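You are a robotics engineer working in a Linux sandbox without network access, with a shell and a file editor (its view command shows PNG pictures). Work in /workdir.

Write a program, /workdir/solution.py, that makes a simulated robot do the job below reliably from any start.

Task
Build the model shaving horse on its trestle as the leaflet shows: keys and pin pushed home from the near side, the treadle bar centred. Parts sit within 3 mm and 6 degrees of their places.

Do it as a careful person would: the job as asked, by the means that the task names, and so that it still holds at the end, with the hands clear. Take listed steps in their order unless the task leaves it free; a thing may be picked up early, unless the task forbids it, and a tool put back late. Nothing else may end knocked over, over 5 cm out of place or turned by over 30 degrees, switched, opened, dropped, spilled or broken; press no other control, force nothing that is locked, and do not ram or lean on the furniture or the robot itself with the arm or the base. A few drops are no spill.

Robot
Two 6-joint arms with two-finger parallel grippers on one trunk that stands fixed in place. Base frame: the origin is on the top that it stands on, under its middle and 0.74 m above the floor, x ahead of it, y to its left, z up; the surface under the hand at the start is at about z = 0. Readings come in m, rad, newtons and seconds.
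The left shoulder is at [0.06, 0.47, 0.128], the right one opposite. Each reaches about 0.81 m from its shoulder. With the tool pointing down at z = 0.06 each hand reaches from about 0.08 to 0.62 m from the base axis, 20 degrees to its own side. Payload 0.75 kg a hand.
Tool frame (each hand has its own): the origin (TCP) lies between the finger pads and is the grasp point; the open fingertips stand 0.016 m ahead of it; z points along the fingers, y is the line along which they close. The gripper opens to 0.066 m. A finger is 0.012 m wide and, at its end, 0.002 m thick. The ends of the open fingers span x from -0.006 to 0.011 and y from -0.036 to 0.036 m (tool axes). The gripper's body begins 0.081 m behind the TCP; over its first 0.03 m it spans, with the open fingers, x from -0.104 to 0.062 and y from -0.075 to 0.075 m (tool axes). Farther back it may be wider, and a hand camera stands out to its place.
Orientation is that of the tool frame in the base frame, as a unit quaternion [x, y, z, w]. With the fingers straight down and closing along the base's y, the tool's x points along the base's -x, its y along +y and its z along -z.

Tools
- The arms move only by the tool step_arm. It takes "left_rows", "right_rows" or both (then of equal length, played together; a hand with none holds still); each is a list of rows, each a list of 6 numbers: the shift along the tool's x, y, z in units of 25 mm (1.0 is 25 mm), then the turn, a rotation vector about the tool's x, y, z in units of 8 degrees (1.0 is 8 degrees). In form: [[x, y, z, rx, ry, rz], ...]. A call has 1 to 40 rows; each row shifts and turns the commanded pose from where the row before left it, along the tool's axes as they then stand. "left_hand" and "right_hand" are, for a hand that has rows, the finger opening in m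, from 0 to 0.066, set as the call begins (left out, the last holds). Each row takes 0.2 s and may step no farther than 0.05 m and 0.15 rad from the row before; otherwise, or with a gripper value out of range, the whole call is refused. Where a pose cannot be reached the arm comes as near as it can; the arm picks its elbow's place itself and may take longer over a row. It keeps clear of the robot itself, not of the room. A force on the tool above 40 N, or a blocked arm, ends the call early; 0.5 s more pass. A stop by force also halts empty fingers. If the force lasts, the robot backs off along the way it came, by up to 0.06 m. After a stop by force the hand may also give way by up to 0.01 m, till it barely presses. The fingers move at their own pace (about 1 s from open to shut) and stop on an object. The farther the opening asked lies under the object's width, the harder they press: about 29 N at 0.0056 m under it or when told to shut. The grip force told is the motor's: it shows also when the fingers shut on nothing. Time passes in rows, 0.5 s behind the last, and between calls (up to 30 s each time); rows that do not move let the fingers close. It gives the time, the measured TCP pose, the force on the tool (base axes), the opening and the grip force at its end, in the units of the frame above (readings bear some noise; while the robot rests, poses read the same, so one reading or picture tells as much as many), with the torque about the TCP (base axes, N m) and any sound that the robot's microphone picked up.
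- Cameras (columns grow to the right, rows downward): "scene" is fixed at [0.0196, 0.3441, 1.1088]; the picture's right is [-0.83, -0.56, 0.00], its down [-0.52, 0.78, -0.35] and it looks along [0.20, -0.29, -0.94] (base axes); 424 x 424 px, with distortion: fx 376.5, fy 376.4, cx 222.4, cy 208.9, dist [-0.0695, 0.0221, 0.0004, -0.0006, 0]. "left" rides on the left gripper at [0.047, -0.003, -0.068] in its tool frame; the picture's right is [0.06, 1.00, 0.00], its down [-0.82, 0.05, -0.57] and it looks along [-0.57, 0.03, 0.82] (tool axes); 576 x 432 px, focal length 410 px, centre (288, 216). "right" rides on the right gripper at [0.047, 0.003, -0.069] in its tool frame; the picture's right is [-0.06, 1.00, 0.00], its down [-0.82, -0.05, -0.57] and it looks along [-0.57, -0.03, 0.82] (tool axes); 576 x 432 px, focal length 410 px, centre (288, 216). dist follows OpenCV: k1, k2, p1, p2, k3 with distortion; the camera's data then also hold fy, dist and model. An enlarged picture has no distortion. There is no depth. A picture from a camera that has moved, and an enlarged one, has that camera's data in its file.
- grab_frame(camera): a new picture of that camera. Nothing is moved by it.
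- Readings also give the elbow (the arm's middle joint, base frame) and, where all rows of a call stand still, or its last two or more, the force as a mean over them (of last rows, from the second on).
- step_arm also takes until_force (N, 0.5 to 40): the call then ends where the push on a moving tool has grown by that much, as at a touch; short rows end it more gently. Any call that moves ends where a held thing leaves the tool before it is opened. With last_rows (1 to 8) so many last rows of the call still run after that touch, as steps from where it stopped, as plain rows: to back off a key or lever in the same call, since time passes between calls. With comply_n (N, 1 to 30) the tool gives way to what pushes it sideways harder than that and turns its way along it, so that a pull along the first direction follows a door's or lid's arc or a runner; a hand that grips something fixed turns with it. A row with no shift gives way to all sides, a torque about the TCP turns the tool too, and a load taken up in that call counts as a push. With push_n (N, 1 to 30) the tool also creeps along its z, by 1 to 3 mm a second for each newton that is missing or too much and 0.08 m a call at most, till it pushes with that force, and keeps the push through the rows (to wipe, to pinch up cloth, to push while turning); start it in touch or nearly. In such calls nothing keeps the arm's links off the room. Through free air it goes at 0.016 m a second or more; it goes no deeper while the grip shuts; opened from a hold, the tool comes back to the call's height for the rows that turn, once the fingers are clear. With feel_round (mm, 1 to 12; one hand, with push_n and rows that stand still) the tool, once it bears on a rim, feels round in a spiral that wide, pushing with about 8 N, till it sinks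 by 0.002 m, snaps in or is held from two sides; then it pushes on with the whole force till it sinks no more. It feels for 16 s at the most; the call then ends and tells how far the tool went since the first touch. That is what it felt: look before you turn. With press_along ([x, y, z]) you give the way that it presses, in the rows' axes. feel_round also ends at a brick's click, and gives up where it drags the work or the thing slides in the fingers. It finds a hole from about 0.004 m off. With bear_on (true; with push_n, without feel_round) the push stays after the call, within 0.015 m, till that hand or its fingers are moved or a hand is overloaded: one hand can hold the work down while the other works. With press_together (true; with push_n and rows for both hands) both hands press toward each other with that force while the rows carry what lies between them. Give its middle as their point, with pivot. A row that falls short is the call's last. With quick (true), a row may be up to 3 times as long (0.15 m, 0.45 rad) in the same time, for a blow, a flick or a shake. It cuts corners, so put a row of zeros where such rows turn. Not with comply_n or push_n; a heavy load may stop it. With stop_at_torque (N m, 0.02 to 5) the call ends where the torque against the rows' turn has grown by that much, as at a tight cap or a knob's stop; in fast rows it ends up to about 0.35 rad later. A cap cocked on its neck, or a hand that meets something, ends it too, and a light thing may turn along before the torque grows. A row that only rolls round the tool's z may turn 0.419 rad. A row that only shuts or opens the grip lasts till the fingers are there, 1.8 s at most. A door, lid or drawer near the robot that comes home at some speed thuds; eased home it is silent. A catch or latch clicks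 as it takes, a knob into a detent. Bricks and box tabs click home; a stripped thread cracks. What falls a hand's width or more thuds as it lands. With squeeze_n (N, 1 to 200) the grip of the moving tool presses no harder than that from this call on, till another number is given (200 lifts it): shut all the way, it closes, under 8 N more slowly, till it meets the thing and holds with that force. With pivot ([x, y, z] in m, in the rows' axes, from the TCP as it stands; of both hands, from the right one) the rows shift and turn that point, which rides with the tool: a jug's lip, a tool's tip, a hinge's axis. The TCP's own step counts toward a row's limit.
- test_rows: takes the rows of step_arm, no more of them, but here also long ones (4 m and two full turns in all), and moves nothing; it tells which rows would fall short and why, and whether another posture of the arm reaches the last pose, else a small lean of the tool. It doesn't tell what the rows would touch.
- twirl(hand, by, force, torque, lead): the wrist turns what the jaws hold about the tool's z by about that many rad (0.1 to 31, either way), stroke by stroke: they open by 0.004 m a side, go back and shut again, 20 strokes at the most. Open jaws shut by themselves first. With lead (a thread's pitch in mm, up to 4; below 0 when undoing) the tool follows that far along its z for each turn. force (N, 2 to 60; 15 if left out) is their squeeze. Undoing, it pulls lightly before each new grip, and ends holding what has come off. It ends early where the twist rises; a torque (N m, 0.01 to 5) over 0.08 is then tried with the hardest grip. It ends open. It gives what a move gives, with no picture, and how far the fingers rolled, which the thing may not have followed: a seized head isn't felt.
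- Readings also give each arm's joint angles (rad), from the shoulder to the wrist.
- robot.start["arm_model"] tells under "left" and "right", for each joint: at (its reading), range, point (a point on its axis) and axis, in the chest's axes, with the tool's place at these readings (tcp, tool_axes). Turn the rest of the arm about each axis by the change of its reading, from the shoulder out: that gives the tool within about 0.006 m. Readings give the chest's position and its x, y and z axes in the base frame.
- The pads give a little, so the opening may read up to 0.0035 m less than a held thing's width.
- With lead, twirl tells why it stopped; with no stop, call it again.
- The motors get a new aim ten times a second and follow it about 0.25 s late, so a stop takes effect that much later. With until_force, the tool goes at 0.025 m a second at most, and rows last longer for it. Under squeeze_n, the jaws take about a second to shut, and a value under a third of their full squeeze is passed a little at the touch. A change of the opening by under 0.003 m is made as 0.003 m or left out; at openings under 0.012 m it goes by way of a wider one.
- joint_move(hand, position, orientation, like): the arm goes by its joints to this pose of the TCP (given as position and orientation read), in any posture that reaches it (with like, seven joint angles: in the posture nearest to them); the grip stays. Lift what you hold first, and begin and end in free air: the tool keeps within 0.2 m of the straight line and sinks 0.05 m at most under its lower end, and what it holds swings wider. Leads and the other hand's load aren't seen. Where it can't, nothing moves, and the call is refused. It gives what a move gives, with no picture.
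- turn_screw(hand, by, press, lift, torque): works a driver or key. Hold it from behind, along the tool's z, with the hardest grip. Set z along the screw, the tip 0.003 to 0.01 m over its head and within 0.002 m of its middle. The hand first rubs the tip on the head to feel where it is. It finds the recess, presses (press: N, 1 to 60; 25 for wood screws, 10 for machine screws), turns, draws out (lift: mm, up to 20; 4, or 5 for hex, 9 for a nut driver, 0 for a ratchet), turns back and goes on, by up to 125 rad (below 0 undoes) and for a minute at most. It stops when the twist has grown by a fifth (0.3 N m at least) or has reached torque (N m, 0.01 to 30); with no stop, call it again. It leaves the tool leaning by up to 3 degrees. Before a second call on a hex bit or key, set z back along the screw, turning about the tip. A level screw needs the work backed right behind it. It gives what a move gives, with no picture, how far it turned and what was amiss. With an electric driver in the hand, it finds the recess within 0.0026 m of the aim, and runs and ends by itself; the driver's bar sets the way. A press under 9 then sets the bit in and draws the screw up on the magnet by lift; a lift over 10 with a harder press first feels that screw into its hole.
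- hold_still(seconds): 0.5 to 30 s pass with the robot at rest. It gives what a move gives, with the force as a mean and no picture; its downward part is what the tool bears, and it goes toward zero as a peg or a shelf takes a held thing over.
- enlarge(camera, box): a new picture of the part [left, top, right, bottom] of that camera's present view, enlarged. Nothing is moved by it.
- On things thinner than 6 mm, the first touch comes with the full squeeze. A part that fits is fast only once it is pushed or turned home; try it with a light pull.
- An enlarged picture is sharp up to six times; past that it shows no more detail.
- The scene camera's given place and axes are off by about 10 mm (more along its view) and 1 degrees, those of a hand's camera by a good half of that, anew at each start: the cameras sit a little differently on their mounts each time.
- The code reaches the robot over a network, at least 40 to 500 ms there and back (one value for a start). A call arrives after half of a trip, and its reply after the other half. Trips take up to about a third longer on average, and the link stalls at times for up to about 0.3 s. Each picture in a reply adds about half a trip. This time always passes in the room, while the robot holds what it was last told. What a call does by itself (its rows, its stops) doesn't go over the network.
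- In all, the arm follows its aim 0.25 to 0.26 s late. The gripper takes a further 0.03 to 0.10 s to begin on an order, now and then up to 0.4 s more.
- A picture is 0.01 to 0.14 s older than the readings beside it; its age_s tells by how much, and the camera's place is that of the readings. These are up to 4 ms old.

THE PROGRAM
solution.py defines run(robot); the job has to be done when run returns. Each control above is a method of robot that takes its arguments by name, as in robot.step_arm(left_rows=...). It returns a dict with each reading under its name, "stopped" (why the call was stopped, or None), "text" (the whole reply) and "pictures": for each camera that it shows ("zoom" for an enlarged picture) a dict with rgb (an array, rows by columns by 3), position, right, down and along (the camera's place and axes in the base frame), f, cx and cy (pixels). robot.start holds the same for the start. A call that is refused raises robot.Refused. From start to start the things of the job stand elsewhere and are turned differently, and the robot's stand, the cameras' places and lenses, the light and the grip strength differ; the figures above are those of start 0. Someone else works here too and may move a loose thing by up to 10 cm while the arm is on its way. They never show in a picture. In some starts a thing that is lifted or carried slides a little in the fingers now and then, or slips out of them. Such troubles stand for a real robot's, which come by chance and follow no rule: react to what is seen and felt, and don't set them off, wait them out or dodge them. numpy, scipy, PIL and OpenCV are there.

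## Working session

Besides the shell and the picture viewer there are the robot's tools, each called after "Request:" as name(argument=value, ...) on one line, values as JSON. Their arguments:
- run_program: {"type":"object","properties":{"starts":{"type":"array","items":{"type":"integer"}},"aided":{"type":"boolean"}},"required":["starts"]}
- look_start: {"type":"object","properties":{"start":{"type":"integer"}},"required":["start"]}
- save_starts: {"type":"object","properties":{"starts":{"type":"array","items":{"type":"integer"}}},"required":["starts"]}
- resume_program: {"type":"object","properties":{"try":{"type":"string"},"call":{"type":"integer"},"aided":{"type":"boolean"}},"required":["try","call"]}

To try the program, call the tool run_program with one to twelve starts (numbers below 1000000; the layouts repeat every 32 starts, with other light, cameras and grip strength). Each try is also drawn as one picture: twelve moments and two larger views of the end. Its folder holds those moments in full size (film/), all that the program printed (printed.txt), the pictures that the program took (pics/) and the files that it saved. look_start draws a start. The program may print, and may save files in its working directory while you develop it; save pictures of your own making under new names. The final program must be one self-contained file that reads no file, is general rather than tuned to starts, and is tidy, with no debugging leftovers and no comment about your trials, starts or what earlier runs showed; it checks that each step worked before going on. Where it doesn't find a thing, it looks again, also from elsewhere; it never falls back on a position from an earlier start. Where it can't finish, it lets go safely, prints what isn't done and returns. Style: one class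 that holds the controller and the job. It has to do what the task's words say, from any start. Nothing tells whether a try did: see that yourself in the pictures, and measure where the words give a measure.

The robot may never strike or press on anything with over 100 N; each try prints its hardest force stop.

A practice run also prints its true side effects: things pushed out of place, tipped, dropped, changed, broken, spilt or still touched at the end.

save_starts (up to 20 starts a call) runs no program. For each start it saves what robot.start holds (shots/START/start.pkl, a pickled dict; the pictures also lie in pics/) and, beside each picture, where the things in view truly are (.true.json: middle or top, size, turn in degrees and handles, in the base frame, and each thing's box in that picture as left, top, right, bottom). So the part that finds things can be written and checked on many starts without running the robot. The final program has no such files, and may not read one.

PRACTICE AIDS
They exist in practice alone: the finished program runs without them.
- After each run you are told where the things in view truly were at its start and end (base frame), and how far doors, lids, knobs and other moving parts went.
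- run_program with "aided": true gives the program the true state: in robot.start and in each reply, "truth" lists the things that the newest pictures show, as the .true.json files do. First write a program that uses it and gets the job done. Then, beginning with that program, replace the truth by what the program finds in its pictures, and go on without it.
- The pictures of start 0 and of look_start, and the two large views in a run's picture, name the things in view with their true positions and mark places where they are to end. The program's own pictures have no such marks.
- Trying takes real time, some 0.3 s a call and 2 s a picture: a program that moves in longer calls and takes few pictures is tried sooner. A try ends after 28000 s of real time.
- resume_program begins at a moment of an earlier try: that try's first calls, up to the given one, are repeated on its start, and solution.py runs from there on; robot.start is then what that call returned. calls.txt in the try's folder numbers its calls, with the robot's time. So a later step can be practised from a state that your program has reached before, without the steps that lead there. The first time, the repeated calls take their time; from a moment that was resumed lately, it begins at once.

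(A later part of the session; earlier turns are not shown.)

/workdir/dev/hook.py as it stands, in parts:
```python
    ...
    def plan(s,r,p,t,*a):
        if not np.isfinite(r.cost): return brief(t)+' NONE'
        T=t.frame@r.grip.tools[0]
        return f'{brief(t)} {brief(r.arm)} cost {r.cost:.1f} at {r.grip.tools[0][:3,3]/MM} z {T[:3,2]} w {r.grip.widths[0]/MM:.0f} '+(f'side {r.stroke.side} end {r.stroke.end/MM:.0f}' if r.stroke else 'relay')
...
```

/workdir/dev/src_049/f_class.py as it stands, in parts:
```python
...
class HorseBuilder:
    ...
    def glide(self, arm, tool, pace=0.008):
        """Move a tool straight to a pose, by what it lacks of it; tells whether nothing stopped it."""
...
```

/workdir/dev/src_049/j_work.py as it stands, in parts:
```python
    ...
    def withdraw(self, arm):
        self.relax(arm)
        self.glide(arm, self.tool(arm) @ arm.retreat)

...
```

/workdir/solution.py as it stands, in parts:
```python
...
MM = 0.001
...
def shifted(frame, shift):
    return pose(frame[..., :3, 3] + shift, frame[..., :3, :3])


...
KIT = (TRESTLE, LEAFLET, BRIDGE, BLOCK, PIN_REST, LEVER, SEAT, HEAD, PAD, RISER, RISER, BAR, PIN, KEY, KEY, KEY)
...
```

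```bash
cd /workdir && cat src/j_work.py
```

```text
    # ------------------------------------------------------------ handling parts

    def holds(self, arm):
        """Whether a hand still has its part; if not, the part may stick in its hole, or else is lost."""
        thing = arm.load
        if thing and arm.gap < 0.4 * arm.width:
            arm.load, thing.frame = None, self.tool(arm) @ arm.grip
            thing.state = 'started' if thing.depth < np.inf else 'lost'
            self.set_fingers(arm, opening_for(arm.width))
            if thing.state == 'started':
                self.withdraw(arm)
                self.check(thing, None)
        return bool(arm.load)

    def sight(self, arm, thing):
        """Measure a part against the hand that comes for it; tells whether it is where it was."""
        view, before = self.look(arm), thing.frame
        if thing.state == 'started' and self.measure(thing, [view]):
            return True
        result = self.locate(thing, view, thing.frame)
        if result.there:
            thing.frame = result.frames[0]
            self.adopt(result.view)
        return result.there and gap_between(before, thing.frame)[0] < 12 * MM

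    def reach_for(self, arm, thing, anchor, tool, opening):
        """Bring open fingers round a part, to a pose in the frame of an anchor; tells whether they are there."""
        self.park(self.other(arm))
        arm.retreat = thing.kind.retreat
        if opening < arm.gap - 5 * MM:
            self.set_fingers(arm, opening)
        before = joints_for(arm.chain, anchor.frame @ tool @ arm.retreat)
        if not (self.travel(arm, before, opening) and self.sight(arm, thing)):
            return False
        way = (anchor.frame @ tool)[:3, 2]
        if (self.settle(arm, anchor.frame @ tool @ at(z=-25), way, 1.8 * MM)
                and self.glide(arm, anchor.frame @ tool @ at(z=-5))
                and (self.sight(arm, thing) or thing.state == 'started')
                and self.settle(arm, anchor.frame @ tool, way, tries=2)):
            return True
        self.withdraw(arm)
        return False

    def pick(self, arm, thing, grip):
        """Take a part with a grip, and lift it if it is loose; tells whether it is then in the hand."""
        tool, arm.width, arm.planned = grip.tools[0], grip.widths[0], grip.tools[0]
        if not self.reach_for(arm, thing, thing, tool, opening_for(arm.width)):
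            return False
        if not (self.squeeze(arm) and -5 * MM < arm.gap - arm.width < 1.8 * MM):
            arm.troubles.append(arm.joints)
            self.set_fingers(arm, opening_for(arm.width))
            self.withdraw(arm)
            return False
        arm.grip = inverse(self.tool(arm)) @ thing.frame
        arm.grip = shifted(arm.grip, -place(arm.grip, tool[:3, 3])[1] * Y)
        arm.load, arm.grip_share, loose, thing.state = thing, 0.7, thing.state == 'loose', 'held'
        for _ in range(2):
            if loose:
                self.glide(arm, shifted(self.tool(arm), LIFT))
            if not self.holds(arm):
                return False
            arm.grip = self.fit_grip(arm, self.look(arm))[0]
            if not loose or (self.tool(arm) @ arm.grip - thing.frame)[2, 3] > 0.65 * LIFT[2]:
                break
        return True

    def drag(self, thing):
        """Draw a flat part out of a tight spot with shut fingers pressed on its top; tells whether that was tried."""
        flat = len(thing.kind.same) < 3 and place(thing.frame, thing.kind.model.corners)[:, 2].max() < 35 * MM
        plan = flat and self.plan_drag(thing)
        if not (plan and np.isfinite(plan.cost)):
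            return False
        if self.reach_for(plan.arm, thing, thing, plan.tool @ at(z=-3), 0.0):
            for tool in shifted(thing.frame @ plan.tool, np.outer([0, 1], plan.shift)):
                softness = np.clip(60 * length((tool - plan.arm.drawn.base)[:2, 3]) ** 2, 3, 10) * MM
                if not self.glide(plan.arm, shifted(tool, -softness * Z), 3 * MM):
                    break
            self.withdraw(plan.arm)
            thing.failures //= 2
        thing.state = 'lost'
        return True

    def withdraw(self, arm):
        self.relax(arm)
        self.glide(arm, self.tool(arm) @ arm.retreat)

    def release(self, arm, state):
        """Let go of a part that is borne by something, and draw the hand back."""
        self.relax(arm)
        arm.load.frame, arm.load.state = self.tool(arm) @ arm.grip, state
        arm.load = None
        self.set_fingers(arm, opening_for(arm.width))
        self.withdraw(arm)

    def put_down(self, arm, legs=()):
        """Lay a held part on the table, if possible where one of the legs can take it, and at worst as it hangs."""
        thing, grips = arm.load, grips_on(arm.load.kind.name)
        held = (arm, grip_set([inverse(arm.grip)], [arm.width], [0.0]))
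        hanging = pose(rotation=hand_axes(0)) @ arm.grip
        hanging = shifted(hanging, -Z * min(place(hanging, thing.kind.model.corners)[:, 2].min(), -FINGER_TIP))
        self.park(self.other(arm))
        for height, ways in [*[(each * MM, ()) for each in (0, 0, 4, 8, 15)], *[(2 * MM, [(hanging, hanging)])] * 3]:
            spots = self.free_spots(thing, height, ways)
            for choices in ([[leg] for leg in legs], [[(each, grips)] for each in self.arms], [[]]):
                results = [self.best_spot(thing, spots, [held, *more]) for more in choices]
                cost, spot, _ = min([(np.inf, None, None), *results], key=lambda result: result[0])
                if np.isfinite(cost):
                    break
            above = None if spot is None else joints_for(arm.chain, shifted(spot[0], LIFT) @ inverse(arm.grip))
            if above is not None and self.travel(arm, above) and self.holds(arm):
                arm.grip = self.fit_grip(arm, self.look(arm))[0]
                self.settle(arm, shifted(spot[0], 10 * MM * Z) @ inverse(arm.grip), -Z, 2.5 * MM)
                self.glide(arm, shifted(spot[0], -4 * MM * Z) @ inverse(arm.grip), 3 * MM)
                if self.holds(arm):
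                    self.release(arm, 'lost' if ways or toppled(spot) else 'loose')
                    thing.frame = shifted(spot[1], (thing.frame - spot[0])[:3, 3] * [1, 1, 0])
            if not self.holds(arm):
                return

    # ------------------------------------------------------------ fitting parts

    def on_way(self, stroke, depth, rise=1.0):
        """The pose that a stroke's part should have at a depth."""
        step = stroke.step
        rise = rise * step.rise * np.interp(depth - step.gate, [-step.gate, 0, HOVER, 3 * HOVER], [0, 1, 1, 2]) * Z
        return shifted(self.homes(step)[stroke.home], self.way_out(step, stroke.side) * depth + rise)

    def depth_of(self, stroke, frame):
        tip = stroke.step.kind.tip
        return (place(frame, tip) - place(self.on_way(stroke, 0), tip)) @ self.way_out(stroke.step, stroke.side)

    def progress(self, thing):
        """A part's depth, how far its tip is off its way, in the trestle's axes, and by which angle it is askew."""
        depth, tip = self.depth_of(thing.stroke, thing.frame), thing.kind.tip
        wanted = self.on_way(thing.stroke, depth)
        off = (place(thing.frame, tip) - place(wanted, tip)) @ self.trestle.frame[:3, :3]
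        return depth, off, gap_between(thing.frame, wanted)[1]

    def well_held(self, arm, anew=False):
        """Whether a part that may have slid in the fingers can still make its stroke, if anew to any home pose."""
        thing, stroke, tool = arm.load, arm.load.stroke, inverse(arm.grip)
        if thing.depth < stroke.step.gate or np.all(np.less(gap_between(tool, arm.planned), (3 * MM, 4 * DEG))):
            return True
        grips = grip_set([tool], [arm.width], [0.0])
        costs = self.stroke(arm, thing, stroke.step, stroke.side, None, stroke.end, grips=grips).table[:, 0]
        stroke.home = costs.argmin() if anew else stroke.home
        return costs[stroke.home] < np.inf and pinched(thing.kind, grips.tools, grips.widths / 2, 4.5 * MM)[0]

    def line_up(self, arm):
        """Bring the free arm to its post, and the held part before its hole; gives that post, or None."""
        thing, stroke, step = arm.load, arm.load.stroke, arm.load.stroke.step
        focus = place(self.homes(step)[0], thing.kind.tip) + self.way_out(step, stroke.side) * step.watched
        if thing.depth == np.inf:
            first = [shifted(self.on_way(stroke, step.gate + STANDOFF), HEADROOM),
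                     self.on_way(stroke, step.gate + HOVER)]
            if not (self.park(arm) or self.holds(arm)):
                return None
        else:
            first = [self.on_way(stroke, thing.depth)] * 2
        post = self.look_on(arm, thing, focus, np.array([*first, self.on_way(stroke, stroke.end)]))
        ready = post and (thing.depth < np.inf or self.travel(arm, joints_for(arm.chain, first[0] @ inverse(arm.grip))))
        return post if ready else None

    def insert(self, arm, post):
        """Work the held part to its stroke's end, measuring it after each move; tells whether it got there."""
        thing, stroke, step = arm.load, arm.load.stroke, arm.load.stroke.step
        way = -self.way_out(step, stroke.side)
        probe, stride, beyond = np.multiply((5, 9, 1.5) if step.level else (7, 15, 4), MM)
        seated = stroke.end == 0 and thing.kind is not BAR and thing.kind is not KEY
        within = 3 * MM if stroke.end or thing.kind is KEY else min(0.7 * step.home, 2 * MM)
        tolerance, stalls, start, goal, stand = 1.0, 0, np.inf, np.inf, self.trestle.frame

        def tool_for(depth):
            return self.on_way(stroke, depth) @ inverse(arm.grip)

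        for _ in range(50):
            twice = goal == np.inf and start > step.gate - 3 * MM
            if stalls > 7 or not (self.holds(arm) and self.measure_load(arm, post, twice)):
                return False
            depth, off, askew = self.progress(thing)
            if (goal < 0 and depth < within) if seated else abs(depth - stroke.end) < within:
                return True
            if gap_between(stand, self.trestle.frame)[0] > 12 * MM or not self.well_held(arm):
                return False
            goal = max(goal, stroke.end)
            stalled = goal < np.inf and depth > goal + 0.6 * np.clip(start - goal, 0, 8 * MM)
            thing.depth, stalls, start, goal = depth, stalls + stalled, depth, np.inf
            deepest = -beyond * (1 + stalls / 3) if seated else stroke.end + 1 * MM * (thing.kind is KEY)
            outside = depth > step.gate - (3 if stalled else 2) * MM
            astray = length([*off / step.catch, askew / (3 * DEG)]) > tolerance
            if stalled and stalls % 2:
                goal = max(depth - probe, deepest)
                going = self.wiggle(arm, tool_for(goal), way, (2 + stalls / 3) * MM)
            elif outside and (stalled or depth > step.gate + 2 * HOVER or astray):
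                tolerance += 0.15
                going = depth < step.gate + 3 * HOVER or self.glide(arm, tool_for(depth))
                if going and abs(depth - step.gate - HOVER) > HOVER:
                    going = self.approach(arm, tool_for(step.gate + 3 * HOVER), way, not stalled)
                going = going and self.settle(arm, tool_for(step.gate + HOVER), way, 0.9 * MM)
            elif outside:
                tolerance, goal = 0.8, step.gate - probe
                going = self.glide(arm, shifted(self.tool(arm), way * (depth - goal)), 3 * MM)
            elif stalled or depth < stroke.end:
                going = self.glide(arm, tool_for(max(depth + 4 * MM * stalled, stroke.end + 1 * MM)), 3 * MM)
            else:
                goal = max(depth - stride * np.clip(2 - length(off) / HOVER, 0.35, 1), deepest)
                going = self.glide(arm, tool_for(goal), 3 * MM)
            stalls += 2 * (not going)
        return False

    def back_out(self, arm):
        """Draw the held part out of its hole and well clear of it."""
        step, depth = arm.load.stroke.step, arm.load.depth
        out = self.way_out(step, arm.load.stroke.side)
        at_gate = shifted(self.tool(arm), out * (step.gate - depth))
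        if depth < step.gate + HOVER:
            self.glide(arm, shifted(at_gate, out * 3 * HOVER))
        self.clear_off(arm, at_gate[:3, 3] + out * (STANDOFF + HOVER) + HEADROOM)

    def carry_out(self, arm):
        """Insert the held part, let it go and measure it; if it will not go in, lay it down again."""
        thing, stroke, step = arm.load, arm.load.stroke, arm.load.stroke.step
        for _ in range(2):
            if not self.well_held(arm, True):
                break
            post = self.line_up(arm)
            arrived = post is not None and self.insert(arm, post)
            if not self.holds(arm):
                return
            thing.frame, thing.failures = self.tool(arm) @ arm.grip, thing.failures + (not arrived)
            thing.depth, off, _ = self.progress(thing)
            if arrived or (length(off) < 20 * MM and thing.depth < step.borne):
                self.release(arm, 'started')
                self.check(thing, self.both_views(arm, place(thing.frame, thing.kind.tip)), thing.kind is not KEY)
                return
            arm.troubles.append(arm.joints)
            if (post or length(off) < 20 * MM) and thing.depth < step.gate + STANDOFF:
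                self.back_out(arm)
            thing.depth = np.inf
        self.put_down(arm, self.finishing_legs(thing, self.first_strokes(thing, step)))

    def pinch(self, key):
        """Press a key home with one finger on its head and one behind its tenon; tells whether there is room to."""
        tenon = self.parts[key.stroke.step.on]
        middle, aside = pose((0, -10 * MM, key.stroke.step.seat[2, 3] + 5.6 * MM)), max(key.depth - 10 * MM, 0)
        tools = [middle @ turned(Y, lean) @ pose(rotation=hand_axes(heading)) @ pose(-FINGER_TIP * Z)
                 for lean in np.arange(-24, 25, 4) for heading in (0, np.pi)]
        grips = grip_set(tools, [WIDE_OPEN] * len(tools), np.zeros(len(tools)))
        costs = np.array([self.grip_costs(arm, key, grips, tenon.frame[None], np.zeros(3))[0] for arm in self.arms])
        hand, best = np.unravel_index(self.cheapest(costs.ravel(), key), costs.shape)
        if not np.isfinite(costs.min()):
            return False
        arm = self.arms[hand]
        if self.reach_for(arm, key, tenon, pose(-aside * Y) @ tools[best], WIDE_OPEN):
            if aside:
                self.glide(arm, tenon.frame @ tools[best], 3 * MM)
            self.set_fingers(arm, PINCH_GAP - min(key.pinches, 3) * MM)
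            key.depth, key.pinches = np.clip(arm.gap - PINCH_GAP - 1 * MM, 0, key.depth), key.pinches + 1
            self.set_fingers(arm, arm.gap + 20 * MM)
            self.withdraw(arm)
            self.check(key, [self.look(arm)])
        key.failures += key.state != 'built'
        key.pinches *= key.state != 'built'
        return True

    def check(self, part, views, finished=True):
        """See how a part that was let go sits, and count it as built if it is in its place."""
        if not ((views and self.measure(part, views)) or self.examine(part)):
            part.state = 'lost'
            return
        step, (depth, off, askew) = part.stroke.step, self.progress(part)
        aligned = length(off) < 1.8 * MM + 2 * step.play[0] and askew < 5 * DEG + step.play[4]
        if finished and aligned and abs(depth) < step.home:
            part.state = 'built'

    # ------------------------------------------------------------ the job

    def advance(self, number):
        """Make one attempt at a step: take a part, and put it in or lay it down better."""
        step, thing = LEAFLET_STEPS[number - 1], self.parts[number]
        if thing and thing.state == 'started':
            if thing.kind is KEY and thing.depth < 21 * MM and self.pinch(thing):
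                return
            plan = self.plan_onward(thing, step)
        else:
            parts = [thing for thing in self.things if thing.kind is step.kind and thing.state in ('loose', 'lost')]
            for thing in parts:
                if thing.state == 'lost':
                    self.search(thing)
            known = ([thing for thing in parts if thing.frame is not None]
                     or [thing for thing in parts[:1] if self.search(thing)])
            if not known:
                return
            strokes = self.first_strokes(known[0], step)
            if not any(np.isfinite(each.costs).any() for each in strokes):
                known[0].failures += 1
                return
            thing = known[0]
            if len(known) > 1:
                thing = min(known, key=lambda each: self.plan(each, strokes).cost + 3 * each.failures)
            self.parts[number], thing.depth = thing, np.inf
            if not self.inspect(thing):
                thing.state = 'lost'
                return
            plan = self.plan(thing, strokes)
            if plan.cost > 30 - 4.5 * thing.failures and self.drag(thing):
                return
        if not (np.isfinite(plan.cost) and self.pick(plan.arm, thing, plan.grip)):
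            thing.failures += 1
            if thing.state == 'started':
                self.check(thing, None)
            elif thing.state == 'loose':
                thing.state = 'lost'
        elif plan.stroke:
            thing.stroke = plan.stroke
            self.carry_out(plan.arm)
        else:
            self.put_down(plan.arm, self.finishing_legs(thing, strokes))
            thing.relays += 1
            thing.failures += thing.relays > 2

    def missing(self):
        """The numbers of the steps whose parts are not in place."""
        return [number for number, part in enumerate(self.parts) if not (part and part.state == 'built')]

    def review(self, *kinds):
        """Measure again the built parts of some kinds, which later work may have shaken loose."""
        for part in self.built:
            if any(part.kind is kind for kind in kinds):
                part.state = 'started'
                self.check(part, None)

    def build(self):
        """Work at the first step that is not done, till the whole stands a review or the attempts are used up."""
        attempts, reviews = np.zeros(len(self.parts)), 0
        while self.missing() and attempts.max() < 20 and not any(arm.load for arm in self.arms):
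            number, troubles = self.missing()[0], sum(thing.failures for thing in self.things)
            attempts[number] += 1
            self.advance(number)
            if sum(thing.failures for thing in self.things) > troubles:
                self.find_trestle()
                if any(thing.kind is BRIDGE and thing.state in ('loose', 'lost') for thing in self.things):
                    self.review(RISER)
            if not self.missing() and reviews < 4:
                self.review(KEY, PIN, BAR, PAD)
                reviews += 1

    def run(self):
        """Build the model, clear the hands and report."""
        try:
            if self.explore():
                self.build()
        except (self.robot.Refused, ValueError) as error:
            print(f'The work was cut short: {error}')
        for arm in self.arms:
            if arm.load:
                self.put_down(arm)
            self.park(arm)
        missing = [LEAFLET_STEPS[number - 1].kind.name for number in self.missing()]
        print('Not in place: ' + ', '.join(missing) + '.' if missing else 'The shaving horse is built.')


def run(robot):
    HorseBuilder(robot).run()
```

```bash
cd /workdir && W=150 ./lg 049_start281 1118 1260 'drag|glide|find|plan|check|pick|put_down' | head -60; cat src/h_plan.py | sed -n 120,181p
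```

```text
1118 find seat:loose@[2.4 -31.6 0.1] 
1121 plan seat:loose@[2.4 -31.6 0.1] NONE (9s)
1121 > drag seat:loose@[2.4 -31.6 0.1]
1121 plan_drag R cost 2.9 shift [13.2 4.8 0.] at [3.9 -31. 2.9] z [-0.6 -0.2 -0.8] (13s)
1128 glide R by [-12.1 -3.3 -15.2] left [-0.6 -0.3 -0.3][-0. 0. 0.1] 
1132 glide R by [-2.3 -0.8 -5.7] left [-0.4 -0.5 -3.5][-0. -0. 0.4] 
1134 glide R by [131.2 47.4 -3.8] left [-0.3 -0.2 2.][-0. 0.2 -0.2] 
1136 glide R by [24.3 6.2 31.1] left [-0.6 0.3 1.6][0.2 -0. -0.3] 
1136 < drag (31s)
1137 === checkpoint 1137 seat
1143 find seat:loose@[4.3 -31. 0.1] 
1146 plan seat:loose@[4.3 -30.9 0.1] NONE 
1146 > drag seat:loose@[4.3 -30.9 0.1]
1146 plan_drag R cost 2.8 shift [8.5 3.1 0.] at [6. -31.2 3.] z [-0.4 -0.3 -0.9] (11s)
1154 glide R by [-6.5 -4.9 -17.9] left [0.2 0. -0.5][-0.3 -0.2 0.1] 
1158 glide R by [-1. -0.8 -6.2] left [-0.9 -0.9 -2.9][-0.3 0. -0.1] 
1159 glide R by [83.7 29.9 -2.9] left [0.6 -2.1 0.6][0. 0. 0.2] 
1161 glide R by [13.9 10.3 36.] left [-0.7 -2.2 0.9][-0.1 0.1 0.] 
1161 < drag (31s)
1162 === checkpoint 1162 seat
1168 find seat:loose@[6.1 -28.9 0.1] 
1171 plan seat:loose@[6. -28.9 0.1] R cost 18.4 at [-1.2 25.1 19.3] z [-0.7 -0.1 -0.7] w 61 relay (8s)
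1171 > pick R seat:loose@[6. -28.9 0.1]
1178 glide R by [-14.5 -1.2 -14.1] left [0.1 0.1 -0.7][0.1 0.1 0.3] 
1187 glide R by [0. 0. 40.] left [-0.9 0.8 0.9][0.5 0.2 -0.1] 
1188 < pick (17s)
1188 > put_down R
1194 glide R by [-0.8 0. -13.9] left [-1.9 -1.6 -4.4][-0.9 0.4 0.3] 
1198 glide R by [-1. -28.9 27.6] left [0.7 -0.1 -0.5][-0.1 0.1 -0.2] 
1198 < put_down (28s)
1199 === checkpoint 1199 seat
1202 plan seat:loose@[18.2 -14.2 0.] L cost 5.4 at [0. -7.9 17.3] z [-0.1 -0.6 -0.8] w 58 side 1 end 0 
1202 > pick L seat:loose@[18.2 -14.2 0.]
1211 glide L by [-1.8 -12.9 -15.5] left [1.8 0.8 0.5][0.2 -0.1 0.2] 
1218 glide L by [0. 0. 40.] left [1.9 -1.6 3.5][-0.4 -0.2 0.2] 
1219 < pick (19s)
1232 glide L by [2.8 1.4 -0.2] left [-1. -0.3 -0.3][0.3 0.1 -0.2] 
1243 glide L by [0. 0. -8.9] left [-0.4 -0. -0.7][0.2 -0. 0.] 
1246 glide L by [0.1 0. -15.] left [0.3 -0.3 -0.5][0.1 0.1 -0.] 
1249 glide L by [0.2 -0.4 -4.7] left [-0.6 -0.1 -4.6][0.3 -0. -0.2] 
1255 glide L by [24.4 6.5 31.] left [0.7 -0.5 0.3][-0. -0.2 0.2] 
1257 find_depth #229 sh 0.80 [195. 240.] depth 0.5 
1257 check seat:built@[25. 15. 10.7] depth 0.5 
1258 === checkpoint 1258 pad
    def finishing_legs(self, thing, strokes):
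        """Each arm with its grips, costed by the cheapest of its strokes."""
        grips = grips_on(thing.kind.name)
        return [(arm, changed(grips, costs=np.min([each.costs for each in strokes if each.arm is arm], 0)))
                for arm in self.arms]

    def plan(self, thing, strokes):
        """The arm and grip to take a loose part with, and its stroke if it need not be laid down and taken anew."""
        grips = grips_on(thing.kind.name)
        taking = {arm.name: self.grip_costs(arm, thing, grips, thing.frame[None], LIFT)[0] for arm in self.arms}
        stroke = min(strokes, key=lambda each: (taking[each.arm.name] + each.costs).min())
        unavoidable = max(min(each.costs.min() for each in strokes) - 4, 0)
        costs = taking[stroke.arm.name] + stroke.costs - unavoidable
        best = self.cheapest(costs, thing)
        plans = [Record(cost=costs[best], arm=stroke.arm, grip=some_grips(grips, [best]),
                        stroke=changed(stroke, home=stroke.homes[best]))]
        if plans[0].cost > 8 - 2.5 * thing.failures:
            spots = self.free_spots(thing)
            for arm, leg in itertools.product(self.arms, self.finishing_legs(thing, strokes)):
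                first_leg = (arm, changed(grips, costs=taking[arm.name] + grips.costs))
                cost, _, grip = self.best_spot(thing, spots, [first_leg, leg])
                plans.append(Record(cost=cost + 2 - unavoidable, arm=arm, grip=grip, stroke=None))
        for askew, arm in itertools.product((False, True), self.arms):
            if min(each.cost for each in plans) > 22:
                grips = grips_on(thing.kind.name, askew)
                costs = self.grip_costs(arm, thing, grips, thing.frame[None], LIFT)[0] + grips.costs
                best = self.cheapest(costs, thing)
                plans.append(Record(cost=costs[best] + 16, arm=arm, grip=some_grips(grips, [best]), stroke=None))
        return min(plans, key=lambda each: each.cost)

    def plan_drag(self, thing):
        """The cost, arm, tool pose on the part and shift with which to draw a flat part to where it can be taken."""
        model, balls, grips, count = thing.kind.model, thing.kind.balls, grips_on(thing.kind.name), 2500
        middle, floor = place(thing.frame, model.middle), place(thing.frame, model.corners)[:, 2].min()

        def tops(spots, margin):
            ring = spin(Z, np.arange(0, 360, 45) * DEG) @ X * margin
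            return np.min([thickness(model, thing.frame, middle + Z, spots + aside) for aside in ring], 0)

        points = middle * [1, 1, 0] + self.random.uniform(-0.7, 0.7, (20 * count, 3)) * [model.radius, model.radius, 0]
        points = self.random.choice(points[tops(points, 2.5 * MM) > 5 * MM], count)
        rims = sum(tops(points, margin * MM) < 5 * MM for margin in (5, 8, 11))
        heading, pitch, twist = self.random.uniform((0, 0, 0), (360, 48, 360), (count, 3)).T * DEG
        axes = hand_axes(heading, pitch) @ spin(Z, twist)
        toes = FINGER_TIP * axes[:, :, 2] - 5 * MM * np.clip(axes[:, 2:, 0] / 0.15, -1, 1) * axes[:, :, 0]
        tools = pose(points + np.outer(tops(points, 2.5 * MM) + floor, Z) - toes, axes)
        costs = 30 * length((points - middle)[:, :2], axis=1) + rims * (1 + 2 * np.abs(axes[:, 2, 0]))
        presses = grip_set(inverse(thing.frame) @ tools, np.zeros(count), costs)
        shifts = np.concatenate([spin(Z, np.arange(0, 360, 20) * DEG) @ X * far for far in (0.05, 0.09, 0.14)])
        swept = place(thing.frame, balls[:, :3]) + np.linspace(0, 1, 7)[:, None, None, None] * shifts[:, None]
        room = (box_distances(self.obstacles([thing])[1:], swept) - balls[:, 3]).min(2)
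        shifts = shifts[room.min(0) > np.minimum(room[0], 10 * MM) - 1 * MM]
        frames, plans = shifted(thing.frame, np.r_[np.zeros((1, 3)), shifts]), []
        taking = np.min([self.grip_costs(arm, thing, grips, frames, LIFT) + grips.costs for arm in self.arms], (0, 2))
        for arm in self.arms:
            costs = self.grip_costs(arm, thing, presses, frames, LIFT)
            costs = costs + costs[0] + presses.costs + taking[:, None]
            costs[0] = np.inf
            end, best = np.unravel_index(self.cheapest(costs.ravel(), thing), costs.shape)
            plans.append(Record(cost=costs[end, best], arm=arm, tool=presses.tools[best],
                                shift=(frames[end] - frames[0])[:3, 3]))
        return min(plans, key=lambda each: each.cost)
```

```bash
cd /workdir && for r in runs/0{44,47,48,49}_*; do grep -A22 'plan_drag' $r/log.txt 2>/dev/null | grep -E 'plan_drag|glide . by \[ *-?[0-9]{2,3}\.[0-9]? +-?[0-9.]+ +-[0-9]|find ' | sed "s|^|$(basename $r) |" | sed -E 's/ +/ /g' | cut -c1-140; done | head -70
```

```text
047_start249 [1000 1554s] - plan_drag R cost 3.5 shift [13.2 4.8 0. ] at [ 3.4 -33.1 2.7] z [-0.5 -0.3 -0.8] 
047_start249 [1022 1579s] - find True seat:loose@[ 12.9 -27.1 -0. ] 
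047_start249 [1143 1746s] - plan_drag L cost 4.3 shift [ 3.8 -3.2 0. ] at [ 3.8 31.8 2.7] z [-0.7 0.2 -0.7] 
047_start249 [1167 1772s] - find True pad:loose@[ 0.2 31.6 -0. ] 
047_start249 [1170 1783s] - plan_drag L cost 4.1 shift [ 6.9 -5.8 0. ] at [ 0.2 32.1 2.7] z [-0.6 0.3 -0.7] 
047_start249 [1196 1818s] - find True pad:loose@[ 0.3 31.6 -0. ] 
047_start249 [1199 1830s] - plan_drag L cost 3.7 shift [ 4.7 -1.7 0. ] at [ 1.2 30.7 2.7] z [-0.6 0.3 -0.7] 
047_start249 [1221 1854s] - find True pad:loose@[ 0.5 31.5 -0. ] 
047_start249 [1224 1866s] - plan_drag L cost 4.1 shift [ 3.8 -3.2 0. ] at [ 2.3 28.8 2.8] z [-0.6 0.2 -0.8] 
047_start249 [1247 1892s] - find True pad:loose@[ 3.3 28.9 0. ] 
047_start410655 [1310 1936s] - plan_drag L cost 1.0 shift [2.5 4.3 0. ] at [49.9 41.4 3.7] z [-0.1 -0. -1. ] (60s)
047_start410655 [1331 1965s] - find True bridge:loose@[52. 44. 0.2] 
049_start281 [1046 1824s] - plan_drag R cost 3.4 shift [13.2 4.8 0. ] at [ 4.7 -30.8 2.8] z [-0.6 -0.2 -0.8] (9s)
049_start281 [1068 1846s] - find True seat:loose@[ 1.8 -32. 0.1] 
049_start281 [1071 1863s] - plan_drag R cost 3.2 shift [13.2 4.8 0. ] at [ 4.1 -30.4 3. ] z [-0.4 -0.2 -0.9] (10s)
049_start281 [1093 1885s] - find True seat:loose@[ 2.2 -31.7 0.1] 
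049_start281 [1096 1905s] - plan_drag R cost 3.1 shift [13.2 4.8 0. ] at [ 4.8 -30.6 3.1] z [-0.4 -0.1 -0.9] (12s)
049_start281 [1118 1928s] - find True seat:loose@[ 2.4 -31.6 0.1] 
049_start281 [1121 1953s] - plan_drag R cost 2.9 shift [13.2 4.8 0. ] at [ 3.9 -31. 2.9] z [-0.6 -0.2 -0.8] (13s)
049_start281 [1143 1977s] - find True seat:loose@[ 4.3 -31. 0.1] 
049_start281 [1146 1996s] - plan_drag R cost 2.8 shift [8.5 3.1 0. ] at [ 6. -31.2 3. ] z [-0.4 -0.3 -0.9] (11s)
049_start281 [1168 2021s] - find True seat:loose@[ 6.1 -28.9 0.1] 
049_start297 [1576 2423s] - plan_drag R cost 4.8 shift [ 8.5 -3.1 0. ] at [ 39.5 -42.4 2.5] z [ 0. -0. -1.] (35s)
049_start297 [1597 2446s] - find True key:loose@[ 40. -42.2 0.5] 
049_start297 [1600 2489s] - plan_drag R cost 5.8 shift [ 8.5 -3.1 0. ] at [ 39.9 -42. 2.4] z [-0. -0. -1.] (39s)
049_start297 [1621 2513s] - find True key:loose@[ 48.6 -44.6 0.5] 
049_start319 [1680 2660s] - plan_drag L cost 4.9 shift [ -7. -12.1 0. ] at [34.4 39.9 2.6] z [-0. 0. -1.] (59s)
049_start319 [1702 2689s] - find True key:loose@[28.6 29.5 0.5] 
049_start319 [1752 2843s] - plan_drag L cost 4.7 shift [3.8 3.2 0. ] at [29.8 26.4 2.6] z [-0. 0. -1.] (79s)
049_start319 [1773 2862s] - find True key:loose@[29.8 27.2 0.5] 
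```

```bash
cd /workdir && grep -n "relays" src/*.py; cat src/f_class.py
```

```text
src/f_class.py:12:        self.things = [Record(kind=each, frame=None, state='loose', failures=0, relays=0, pinches=0, not_at=[])
src/j_work.py:320:            thing.relays += 1
src/j_work.py:321:            thing.failures += thing.relays > 2


# ---------------------------------------------------------------- the controller and the job

class HorseBuilder:
    """Drives both arms, keeps track of where everything is, and builds the model."""

    def __init__(self, robot):
        self.robot = robot
        self.random = np.random.default_rng(0)
        self.arms = [self.new_arm(name, side) for name, side in zip(HANDS, (-1, 1))]
        self.things = [Record(kind=each, frame=None, state='loose', failures=0, relays=0, pinches=0, not_at=[])
                       for each in KIT]
        self.trestle = self.things[0]
        self.trestle.state = 'built'
        self.parts = [self.trestle] + [None] * len(LEAFLET_STEPS)
        self.walls = np.array([0.62, 0.555])
        self.unexplored = [box((0.2, -2, 0), (2, 2, 0.2)), box((-1, -0.33, 0), (2, 0.33, 0.2)),
                           box((0.49, -2, 0), (2, 0.2, 0.27))]
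        self.take_readings(robot.start, True)

    @property
    def built(self):
        return [part for part in self.parts if part and part.state == 'built']

    # ------------------------------------------------------------ moving

    def new_arm(self, name, side):
        drawn = Record(side=side, base=pose((0.06, -side * 0.47, 0.128)), offsets=np.zeros(6), flange=np.eye(4))
        arm = Record(name=name, side=side, drawn=drawn, chain=changed(drawn, flange=at(x=3.3)), fix=np.eye(4),
                     doubt=1.0, load=None, way=np.ones(6), slack=np.zeros((2, 6)), troubles=[])
        arm.mount = inverse(read_tool(self.robot.start, name) @ arm.chain.flange) @ make_view(
            self.robot.start['pictures'][name]).frame
        return arm

    def take_readings(self, reply, reset):
        for arm in self.arms:
            tool, joints = read_tool(reply, arm.name), np.array(reply[f'{arm.name}_joint angles'])[JOINT_SLOTS]
            rates, miss = tool_rates(arm.drawn, joints)[:3], tool[:3, 3] - tool_at(arm.drawn, joints)[:3, 3]
            arm.joints = joints + rates.T @ np.linalg.solve(rates @ rates.T + 0.04 * np.eye(3), miss)
            arm.gap, arm.reading = reply[f'{arm.name}_finger_gap'], list(reply[f'{arm.name}_joint angles'])
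            if reset:
                arm.command, arm.aim = tool, arm.joints

    @staticmethod
    def tool(arm):
        """Where an arm's tool truly is, as far as is known."""
        return arm.fix @ tool_at(arm.chain, arm.joints)

    @staticmethod
    def posture(arm, tool):
        return joints_for(arm.chain, inverse(arm.fix) @ tool)

    def other(self, arm):
        return self.arms[arm is self.arms[0]]

    @staticmethod
    def lag(arm, joints, resting=False):
        """How far friction and weight leave each joint off its command, after its last move or when it is to rest."""
        reach = length(place(inverse(arm.drawn.base) @ tool_at(arm.drawn, joints), -0.08 * Z)[:2])
        back, forth = arm.slack + [[0.003, 0.012 + 0.06 * reach, 0.015, 0.003, 0.003, 0.003],
                                   [-0.003, 0.002, -0.004, -0.003, -0.003, -0.003]]
        return forth + (back - forth) * (NO_CREEP if resting else arm.way < 0)

    @staticmethod
    def learn_lag(arm, start):
        """Learn the joints' friction from what an arm in free air, coming from a posture, lacks of its aim."""
        miss = np.clip(arm.joints - arm.aim, -0.02, 0.02)
        telling = (((arm.joints - start) * arm.way > 0.0015) | (miss * arm.way < 0)) & (arm.aim < WAIST_STOP - 0.005)
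        miss *= np.clip(np.abs(miss) / 0.006, 0.5, 0.9) * telling
        arm.slack = np.clip(arm.slack + miss * [arm.way < 0, arm.way > 0], -0.03, 0.03)
        arm.aim = arm.aim + miss

    def command_for(self, arm, joints, resting):
        return tool_at(arm.drawn, np.minimum(joints - self.lag(arm, joints, resting), WAIST_STOP))

    def rows_to(self, arm, joints, resting=False):
        """The rows that take an arm's command to where it brings the joints to a posture."""
        twist, rows = twist_between(arm.command, self.command_for(arm, joints, resting)), []
        count = int(max(length(twist[:3]) / 0.049, length(twist[3:]) / 0.147)) + 1
        for _ in range(count):
            back = arm.command[:3, :3].T
            rows.append(np.r_[back @ twist[:3] / 0.025, back @ twist[3:] / (8 * DEG)] / count)
            arm.command = nudged(arm.command, twist / count)
        return rows

    def follow(self, arm, postures, opening=None, rest=3, **options):
        """Lead an arm through postures and ease off so that it does not creep on; tells whether nothing stopped it."""
        rows = []
        for joints in postures:
            change = joints - arm.aim
            arm.way, arm.aim = np.where(np.abs(change) > 1e-4, np.sign(change), arm.way), joints
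            rows += self.rows_to(arm, joints)
        rows += [np.zeros(6)] * rest + self.rows_to(arm, arm.aim, True)
        if opening is not None:
            options[f'{arm.name}_hand'] = float(np.clip(opening, 0, WIDE_OPEN))
        for batch in np.array_split(rows, (len(rows) + 39) // 40):
            reply = self.robot.step_arm(**{f'{arm.name}_rows': batch.tolist()}, **options)
            self.take_readings(reply, bool(reply['stopped']))
            if 'leant on' in reply['text']:
                arm.troubles.append(arm.joints)
            if reply['stopped'] or 'out of reach' in reply['text']:
                arm.troubles.append(arm.joints)
                if not reply['stopped']:
                    self.renew_command(arm)
                return False
        return True

    def glide(self, arm, tool, pace=0.008):
        """Move a tool straight to a pose, by what it lacks of it; tells whether nothing stopped it."""
        start = self.tool(arm)
        twist = twist_between(start, tool)
        count = int(max(length(twist[:3]) / pace, length(twist[3:]) / 0.04)) + 1
        tools = np.array([nudged(start, twist * (k + 1) / count) for k in range(count)])
        changes = self.posture(arm, tools) - arm.joints
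        if not np.abs(changes).max() < 1.5:
            return False
        changes[:, (np.abs(changes).max(0) < 0.0015) & (changes[-1] * arm.way < 0)] = 0
        return self.follow(arm, arm.joints + np.clip(arm.aim - arm.joints, -0.004, 0.004) + changes)

    def approach(self, arm, tool, way, free=True):
        """Back off a little and come to a pose along a way, so that the joints' friction acts the same each time."""
        goal = self.posture(arm, tool)
        run = goal - self.posture(arm, shifted(tool, -5 * MM * way))
        if not np.abs(np.r_[run, goal - arm.joints]).max() < 0.5 or np.any(goal > WAIST_STOP + 0.01):
            return False
        run = np.sign(np.where(np.abs(run) > 0.001, run, arm.way)) * np.maximum(np.abs(run), RUN_UP)
        for postures in (line_of(arm.joints, goal - run, 0.02), goal - run * np.linspace(0.75, 0, 4)[:, None]):
            start = arm.joints
            if not self.follow(arm, postures):
                return False
            if free:
                self.learn_lag(arm, start)
        return True

    def settle(self, arm, tool, way, within=1.2 * MM, tries=4):
        """Come to a pose in free air along a way, and again if the joints' friction leaves too much over."""
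        for _ in range(tries):
            if not self.approach(arm, tool, way):
                return False
            if gap_between(self.tool(arm), tool)[0] < within:
                break
        return True

    def wiggle(self, arm, tool, way, radius):
        """Press toward a pose while circling about it, so that a part finds its way past a rim."""
        shares = np.linspace(0, 1, 25)
        ring = spin(way, 6 * np.pi * shares) @ unit(np.cross(way, X + Y + Z))
        postures = self.posture(arm, shifted(tool, ring * radius * np.sin(np.pi * shares)[:, None]))
        return np.abs(postures - arm.joints).max() < 0.5 and self.follow(arm, postures)

    def clear_off(self, arm, point):
        """Bring a tool from a tight place to a freer point by the least turn of the joints, even at full stretch."""
        boxes, beside = self.obstacles(), self.balls(self.other(arm))
        for _ in range(3):
            lack = point - self.tool(arm)[:3, 3]
            turns = np.outer([0, 1], np.linalg.pinv(tool_rates(arm.chain, arm.joints)[:3]) @ lack)
            now, then = free_room(arm.chain, arm.joints + turns, self.tool_balls(arm), boxes, beside).min(1)
            worthwhile = length(lack) > 6 * MM and then > min(now, 5 * MM)
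            if not (worthwhile and self.follow(arm, line_of(*(arm.aim + turns), 0.02))):
                break

    def relax(self, arm):
        """Stop pressing on whatever holds an arm up."""
        arm.aim = arm.joints
        self.follow(arm, [], rest=0)

    def set_fingers(self, arm, opening):
        self.follow(arm, [], opening, 6)

    def squeeze(self, arm):
        """Shut the fingers, gently till they touch and then firmly; tells whether nothing stopped them."""
        self.relax(arm)
        free = self.follow(arm, [], 0.0, 8, squeeze_n=7)
        return self.follow(arm, [], 0.0 if free else None, 2, squeeze_n=200) and free

    def renew_command(self, arm):
        """Command an arm to where it is, so that its command, which drifts with each row, is known again."""
        arm.aim, command = arm.joints, self.command_for(arm, arm.joints, True)
        try:
            reply = self.robot.joint_move(hand=arm.name, position=command[:3, 3].tolist(), like=arm.reading,
                                          orientation=Rotation.from_matrix(command[:3, :3]).as_quat().tolist())
        except self.robot.Refused:
            return
        arm.command = command
        self.take_readings(reply, bool(reply['stopped']))

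    def standing(self, without=()):
        """The things whose places are known and that are not in a hand."""
        return [thing for thing in self.things
                if thing.frame is not None and thing.state != 'held' and not any(thing is t for t in without)]

    def fixtures(self):
        """Boxes for what stands fast on the table: the walls, the camera's mast, a carton and the arms' bases."""
        front, left = self.walls
        boxes = [box((front, -2, 0), (2, 2, 2)), box((-2, left, 0), (2, 2, 2)),
                 box((-0.02, -0.02, 0), (0.02, 0.02, 1)), box((-0.05, -0.05, 0), (0.05, 0.05, 0.07)),
                 box((0.35, -2, 0), (2, -0.62, 0.3)), box((-1, -2, 0), (2, -0.6, 0.06))]
        for base in (arm.drawn.base for arm in self.arms):
            boxes += [box((-0.11, -0.11, -1), (0.11, 0.11, -0.046), base, 0.012, True),
                      box(-0.1 * Z, -0.013 * Z, base, 0.065), box((-0.2, -0.06, -0.128), (0, 0.06, -0.045), base)]
        return boxes

    def obstacles(self, without=(), snug=False):
        """Boxes for the table, the fixtures and the things that stand about; snug has the built ones on their seats."""
        boxes = [box((-2, -2, -1), (2, 2, -1.5 * MM)), *self.fixtures(), *self.unexplored]
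        for thing in self.standing(without):
            seated = snug and thing.state == 'built' and thing is not self.trestle
            frame = self.homes(thing.stroke.step)[thing.stroke.home] if seated else thing.frame
            boxes += [box(*ends, frame) for ends in thing.kind.model.bounds]
        return boxes

    @staticmethod
    def tool_balls(arm):
        """Balls that cover a hand and what it holds, in the tool's frame."""
        balls = [HAND_BALLS, finger_balls(arm.gap)]
        if arm.load:
            balls.append(np.c_[place(arm.grip, arm.load.kind.balls[:, :3]), arm.load.kind.balls[:, 3]])
        return np.concatenate(balls)

    def balls(self, arm, joints=None):
        return arm_balls(arm.chain, arm.joints if joints is None else joints, self.tool_balls(arm))

    def travel(self, arm, goal, opening=None):
        """Take an arm to a posture through free air; tells whether it got there."""
        boxes, balls, beside = self.obstacles(), self.tool_balls(arm), self.balls(self.other(arm))
        if opening is not None:
            balls = np.r_[balls, finger_balls(opening)]
        ends = np.array([arm.joints, goal])
        if joint_room(goal) < -0.01:
            return False
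        if opening is None and np.abs(goal - arm.joints).max() < 0.04:
            return True
        rooms = free_room(arm.chain, ends, balls, boxes, beside).min(1)

        def is_free(postures):
            nearness = np.abs(postures[:, None] - ends).max(-1)
            wanted = np.minimum(0.025, (rooms - 0.003 + 0.06 * nearness).min(1))
            room = free_room(arm.chain, postures, balls, boxes, beside).min(1)
            return (room > wanted) & (wrist_radius(postures) > 0.1)

        path = find_path(arm.joints, goal, is_free, self.random)
        if path is None:
            return False
        arm.slack, arm.fix, arm.doubt = arm.slack / 2, np.eye(4), 1.0
        self.renew_command(arm)
        lines = [line_of(a, b, 0.08) for a, b in zip([arm.joints] + path, path)]
        if not self.follow(arm, np.concatenate(lines), opening):
            self.clear_off(arm, self.tool(arm)[:3, 3] + LIFT)
            return False
        self.learn_lag(arm, ([ends[0]] + path)[-2])
        return True

    def park(self, arm):
        """Take an arm up and aside, out of the other's way; tells whether it got there."""
        tool = pose((0.33, -arm.side * 0.38, 0.33), hand_axes(arm.side * 20 * DEG, 25 * DEG))
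        return self.travel(arm, joints_for(arm.chain, tool))

    # ------------------------------------------------------------ looking

    def look(self, arm, point=None, radius=None):
        """A view from an arm's camera, enlarged to a ball round a point if one is given."""
        camera = self.tool(arm) @ arm.mount
        if point is None:
            picture = self.robot.grab_frame(camera=arm.name)['pictures'][arm.name]
        else:
            whole = Record(frame=camera, **lens_of(self.robot.start['pictures'][arm.name]))
            pixel, depth = project(whole, point)
            half = np.clip(radius / depth * whole.focal / whole.size[1], 1 / 12, 0.5) * whole.size
            pixel = np.clip(pixel, half, whole.size - half)
            picture = self.robot.enlarge(camera=arm.name, box=[int(v) for v in (*(pixel - half), *(pixel + half))])
            picture = picture['pictures']['zoom']
        return self.placed(changed(make_view(picture), arm=arm, arms=[changed(each) for each in self.arms]))

    def placed(self, view):
        """A view with its camera and both hands where the arms' models put them when it was taken."""
        then = [changed(each, chain=arm.chain) for each, arm in zip(view.arms, self.arms)]
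        own, other = then if view.arm is self.arms[0] else then[::-1]
        return changed(view, frame=self.tool(own) @ view.arm.mount, tool=self.tool(own), joints=own.joints,
                       fix=own.fix, doubt=own.doubt, balls=arm_balls(other.chain, other.joints, HAND_BALLS),
                       blockers=[(fingers(each.gap, 7 * (each is other)), self.tool(each)) for each in then])

    def viewpoints(self, arm, point, grid, beside, glances=np.eye(4)):
        """Which of the rows of heading, dip, distance and roll let an arm's camera face a point, but for some glances.

        Gives their numbers, the camera's poses and the postures.
        """
        axes = spin(Z, grid[:, 0]) @ spin(Y, grid[:, 1]) @ spin(X, grid[:, 3])
        facing = pose(point - axes[:, :, 0] * grid[:, 2:3], axes @ np.c_[Y, Z, X] @ spin(X, -5 * DEG))
        cameras = facing[:, None] @ glances
        postures = joints_for(arm.chain, cameras @ inverse(arm.mount))
        keep = (joint_room(postures) > 0.03) & (wrist_radius(postures) > 0.11)
        balls = np.r_[self.tool_balls(arm), finger_balls(WIDE_OPEN)]
        keep[keep] = free_room(arm.chain, postures[keep], balls, self.obstacles(), beside).min(1) > 0.025
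        return np.nonzero(keep)[0], cameras[keep], postures[keep]

    def watch(self, arm, point, dip, distance, swings=(0.0,), roll=0.0, subject=None):
        """Point an arm's camera at a point, as nearly in one of the wished ways as there is room for.

        Swings are headings, counted from the arm's own toward the point. Only the subject may stand in the way.
        """
        offsets = np.array(list(itertools.product(np.arange(-60, 61, 20) * DEG, np.arange(-30, 31, 10) * DEG,
                                                  distance * np.array([0, -0.15, 0.15, 0.35]), CAMERA_ROLLS)))
        grid = np.concatenate([offsets + [self.heading(arm, point) + swing, dip, distance, roll] for swing in swings])
        numbers, cameras, postures = self.viewpoints(arm, point, grid, self.balls(self.other(arm)))
        costs = np.abs(offsets[numbers % len(offsets)]) @ [0.4, 1, 1 / distance, 0.12]
        for model, frame in self.solids([subject]) if subject else ():
            costs += thickness(model, frame, point, cameras[:, :3, 3]) > 0
        return any(self.travel(arm, postures[k], WIDE_OPEN) for k in np.argsort(costs)[:3])

    @staticmethod
    def heading(arm, point):
        return np.arctan2(*(point - arm.drawn.base[:3, 3])[1::-1])
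```

```bash
cd /workdir && python3 - <<'E'
import re
p='src/f_class.py'; s=open(p).read()
old="""        self.things = [Record(kind=each, frame=None, state='loose', failures=0, relays=0, pinches=0, not_at=[])
                       for each in KIT]"""
new="""        self.things = [Record(kind=each, frame=None, state='loose', failures=0, relays=0, drags=0, pinches=0, not_at=[])
                       for each in KIT]"""
assert old in s; open(p,'w').write(s.replace(old,new))
p='src/j_work.py'; s=open(p).read()
old="""                softness = np.clip(60 * length((tool - plan.arm.drawn.base)[:2, 3]) ** 2, 3, 10) * MM
                if not self.glide(plan.arm, shifted(tool, -softness * Z), 3 * MM):
                    break
            self.withdraw(plan.arm)
            thing.failures //= 2
"""
new="""                softness = np.clip(60 * length((tool - plan.arm.drawn.base)[:2, 3]) ** 2, 4, 10)
                if not self.glide(plan.arm, shifted(tool, -(softness + 2 * min(thing.drags, 2)) * MM * Z), 3 * MM):
                    break
            self.withdraw(plan.arm)
            thing.failures, thing.drags = thing.failures // 2, thing.drags + 1
"""
assert old in s; open(p,'w').write(s.replace(old,new))
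E
awk 'length>120' src/*.py; python3 -m pyflakes --version 2>/dev/null; ./mk.sh && python3 -m pyflakes solution.py 2>/dev/null; tail -3 solution.py; cp solution.py dev/solution_050.py; rm -rf dev/src_050; cp -r src dev/src_050
python3 -c "
for s in [675852, 740007, 337449, 586717, 487129, 645910, 946429, 230605, 337642, 740996, 437812, 133211, 878986, 119287, 968699, 475364, 69153, 978929, 890899, 342502, 950359, 194244]: print(s, s%32, end='; ')"; ls runs | grep -E '^04[56]' | sed 's/.*start//' | while read s; do echo -n "$s:$((s%32)) "; done; sed -n 1,60p dev/hook.py
```

```text
def run(robot):
    HorseBuilder(robot).run()
675852 12; 740007 7; 337449 9; 586717 29; 487129 25; 645910 22; 946429 29; 230605 13; 337642 10; 740996 4; 437812 20; 133211 27; 878986 10; 119287 23; 968699 27; 475364 4; 69153 1; 978929 17; 890899 19; 342502 6; 950359 23; 194244 4; 257228:12 273605:5 335877:5 381413:5 553928:8 586266:26 868808:8 880676:4 410655:31 930338:2 """Dev harness: logs, saves overlays and checkpoints around the real solution code."""
import sys,os,io,glob,time,pickle,traceback
import numpy as np
def error(s,t,truth,G):
    d=truth['things'] if isinstance(truth,dict) else truth
    T=[x for x in d if x['name']=='model trestle']
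    if not T: return None
    a=np.radians(T[0]['yaw']); R=np.array([[np.cos(a),np.sin(a),0],[-np.sin(a),np.cos(a),0],[0,0,1]]); c=np.array(T[0]['centre'])*[1,1,0]
    est=G['place'](G['inverse'](s.trestle.frame)@t.frame,t.kind.model.middle)
    if abs((G['yaw_of'](s.trestle.frame)-a+np.pi)%(2*np.pi)-np.pi)>1.5: R=R*np.array([[-1],[-1],[1]])
    e=min((est-R@(np.array(x['centre'])-c) for x in d if t.kind.name.split()[-1] in x['name']),key=np.linalg.norm,default=None)
    return None if e is None else e*1000
def versus(s,t,truth,G):
    e=error(s,t,truth,G); return '' if e is None else f' ERR {e}'
def install(G,opts):
    B=G['HorseBuilder']; cv2=G['cv2']; MM=.001; DEG=np.pi/180
    np.set_printoptions(precision=1,suppress=True,linewidth=200)
    S=type('S',(),dict(n=opts.get('n0',0),t0=time.time(),depth=0,log=None,truth=[],k=0,last=None,views=0))
    def P(*a):
        if S.log is None: S.log=open('log.txt','w')
        print(f'[{S.n} {time.time()-S.t0:.0f}s]'+' '*S.depth,*a,file=S.log); S.log.flush()
    class Spy:
        def __init__(s,r): s._r=r; s.start=r.start; s.Refused=r.Refused
        def __getattr__(s,n):
            def f(**k):
                if time.time()-S.t0>opts.get('tmax',2400) or os.path.exists('/tmp/kill'): raise KeyboardInterrupt
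                try: r=getattr(s._r,n)(**k); S.n+=1
                except s.Refused as e: S.n+=1; P('REFUSED',n,str(e)[:200]); raise
                if r.get('truth'): S.truth=r['truth']
                if r.get('stopped'): P('STOP',r['stopped'])
                for l in r.get('text','').split('\n'):
                    if any(w in l for w in('reach','leant','sound','heard','microphone')): P('TEXT',l[:220])
                return r
            return f
    def overlay(view,items,others=()):
        im=view.rgb.copy()
        for i,(m,f) in enumerate(items):
            e=G['visible_edges'](view,m,f,[x for j,x in enumerate(items) if j!=i]+list(others),pitch=3)
            q=np.round(e.pixels).astype(int); im[q[:,1],q[:,0]]=(0,255,255) if i==len(items)-1 else (255,0,255)
        return im
    bf=G['best_fit']
    def best_fit(views,bodies,others=(),*a,**k):
        r=bf(views,bodies,others,*a,**k); S.last=r; S.args=(views,bodies,others); return r
    G['best_fit']=best_fit
    def shot(name):
        r=S.last; views,bodies,others=S.args; os.makedirs('ov',exist_ok=True); S.k+=1
        ims=[overlay(G['changed'](v,frame=G['moved'](v.frame,*v.freedoms)),[(b.model,v.creep@f if b.held else f) for b,f in zip(bodies,r.frames)],others) for v in views]
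        h=max(i.shape[0] for i in ims); ims=[np.pad(i,((0,h-i.shape[0]),(0,0),(0,0))) for i in ims]
        cv2.imwrite(f'ov/{S.k:03d}_{name}.jpg',np.concatenate(ims,1)[...,::-1],[1,92]); return f'#{S.k}'
    me=G['mouth_excess']
    def mouth(view,face):
        r=me(view,face); P(f'MOUTH {r/MM:.2f} eye {view.frame[:3,3]} face {face[:3,3]}',shot('mouth'))
        pickle.dump(dict(rgb=view.rgb,frame=view.frame,focal=view.focal,centre=view.centre,size=view.size,face=face,truth=S.truth),open(f'mouth{S.n}.pkl','wb')); return r
    G['mouth_excess']=mouth
    ft=G['fit']
    def fit(views,bodies,others=(),*a,**k):
        r=ft(views,bodies,others,*a,**k); S.lastfit=(r,(views,bodies,others)); return r
    G['fit']=fit
    def fshot(s,t,vs):
        o=s.solids([t]); b=[G['body'](t.kind.model,t.frame,G['freedom'](t.frame[:3,3],1e-5,1e-5))]; r=ft(vs,b,o,spread=0.9)
```

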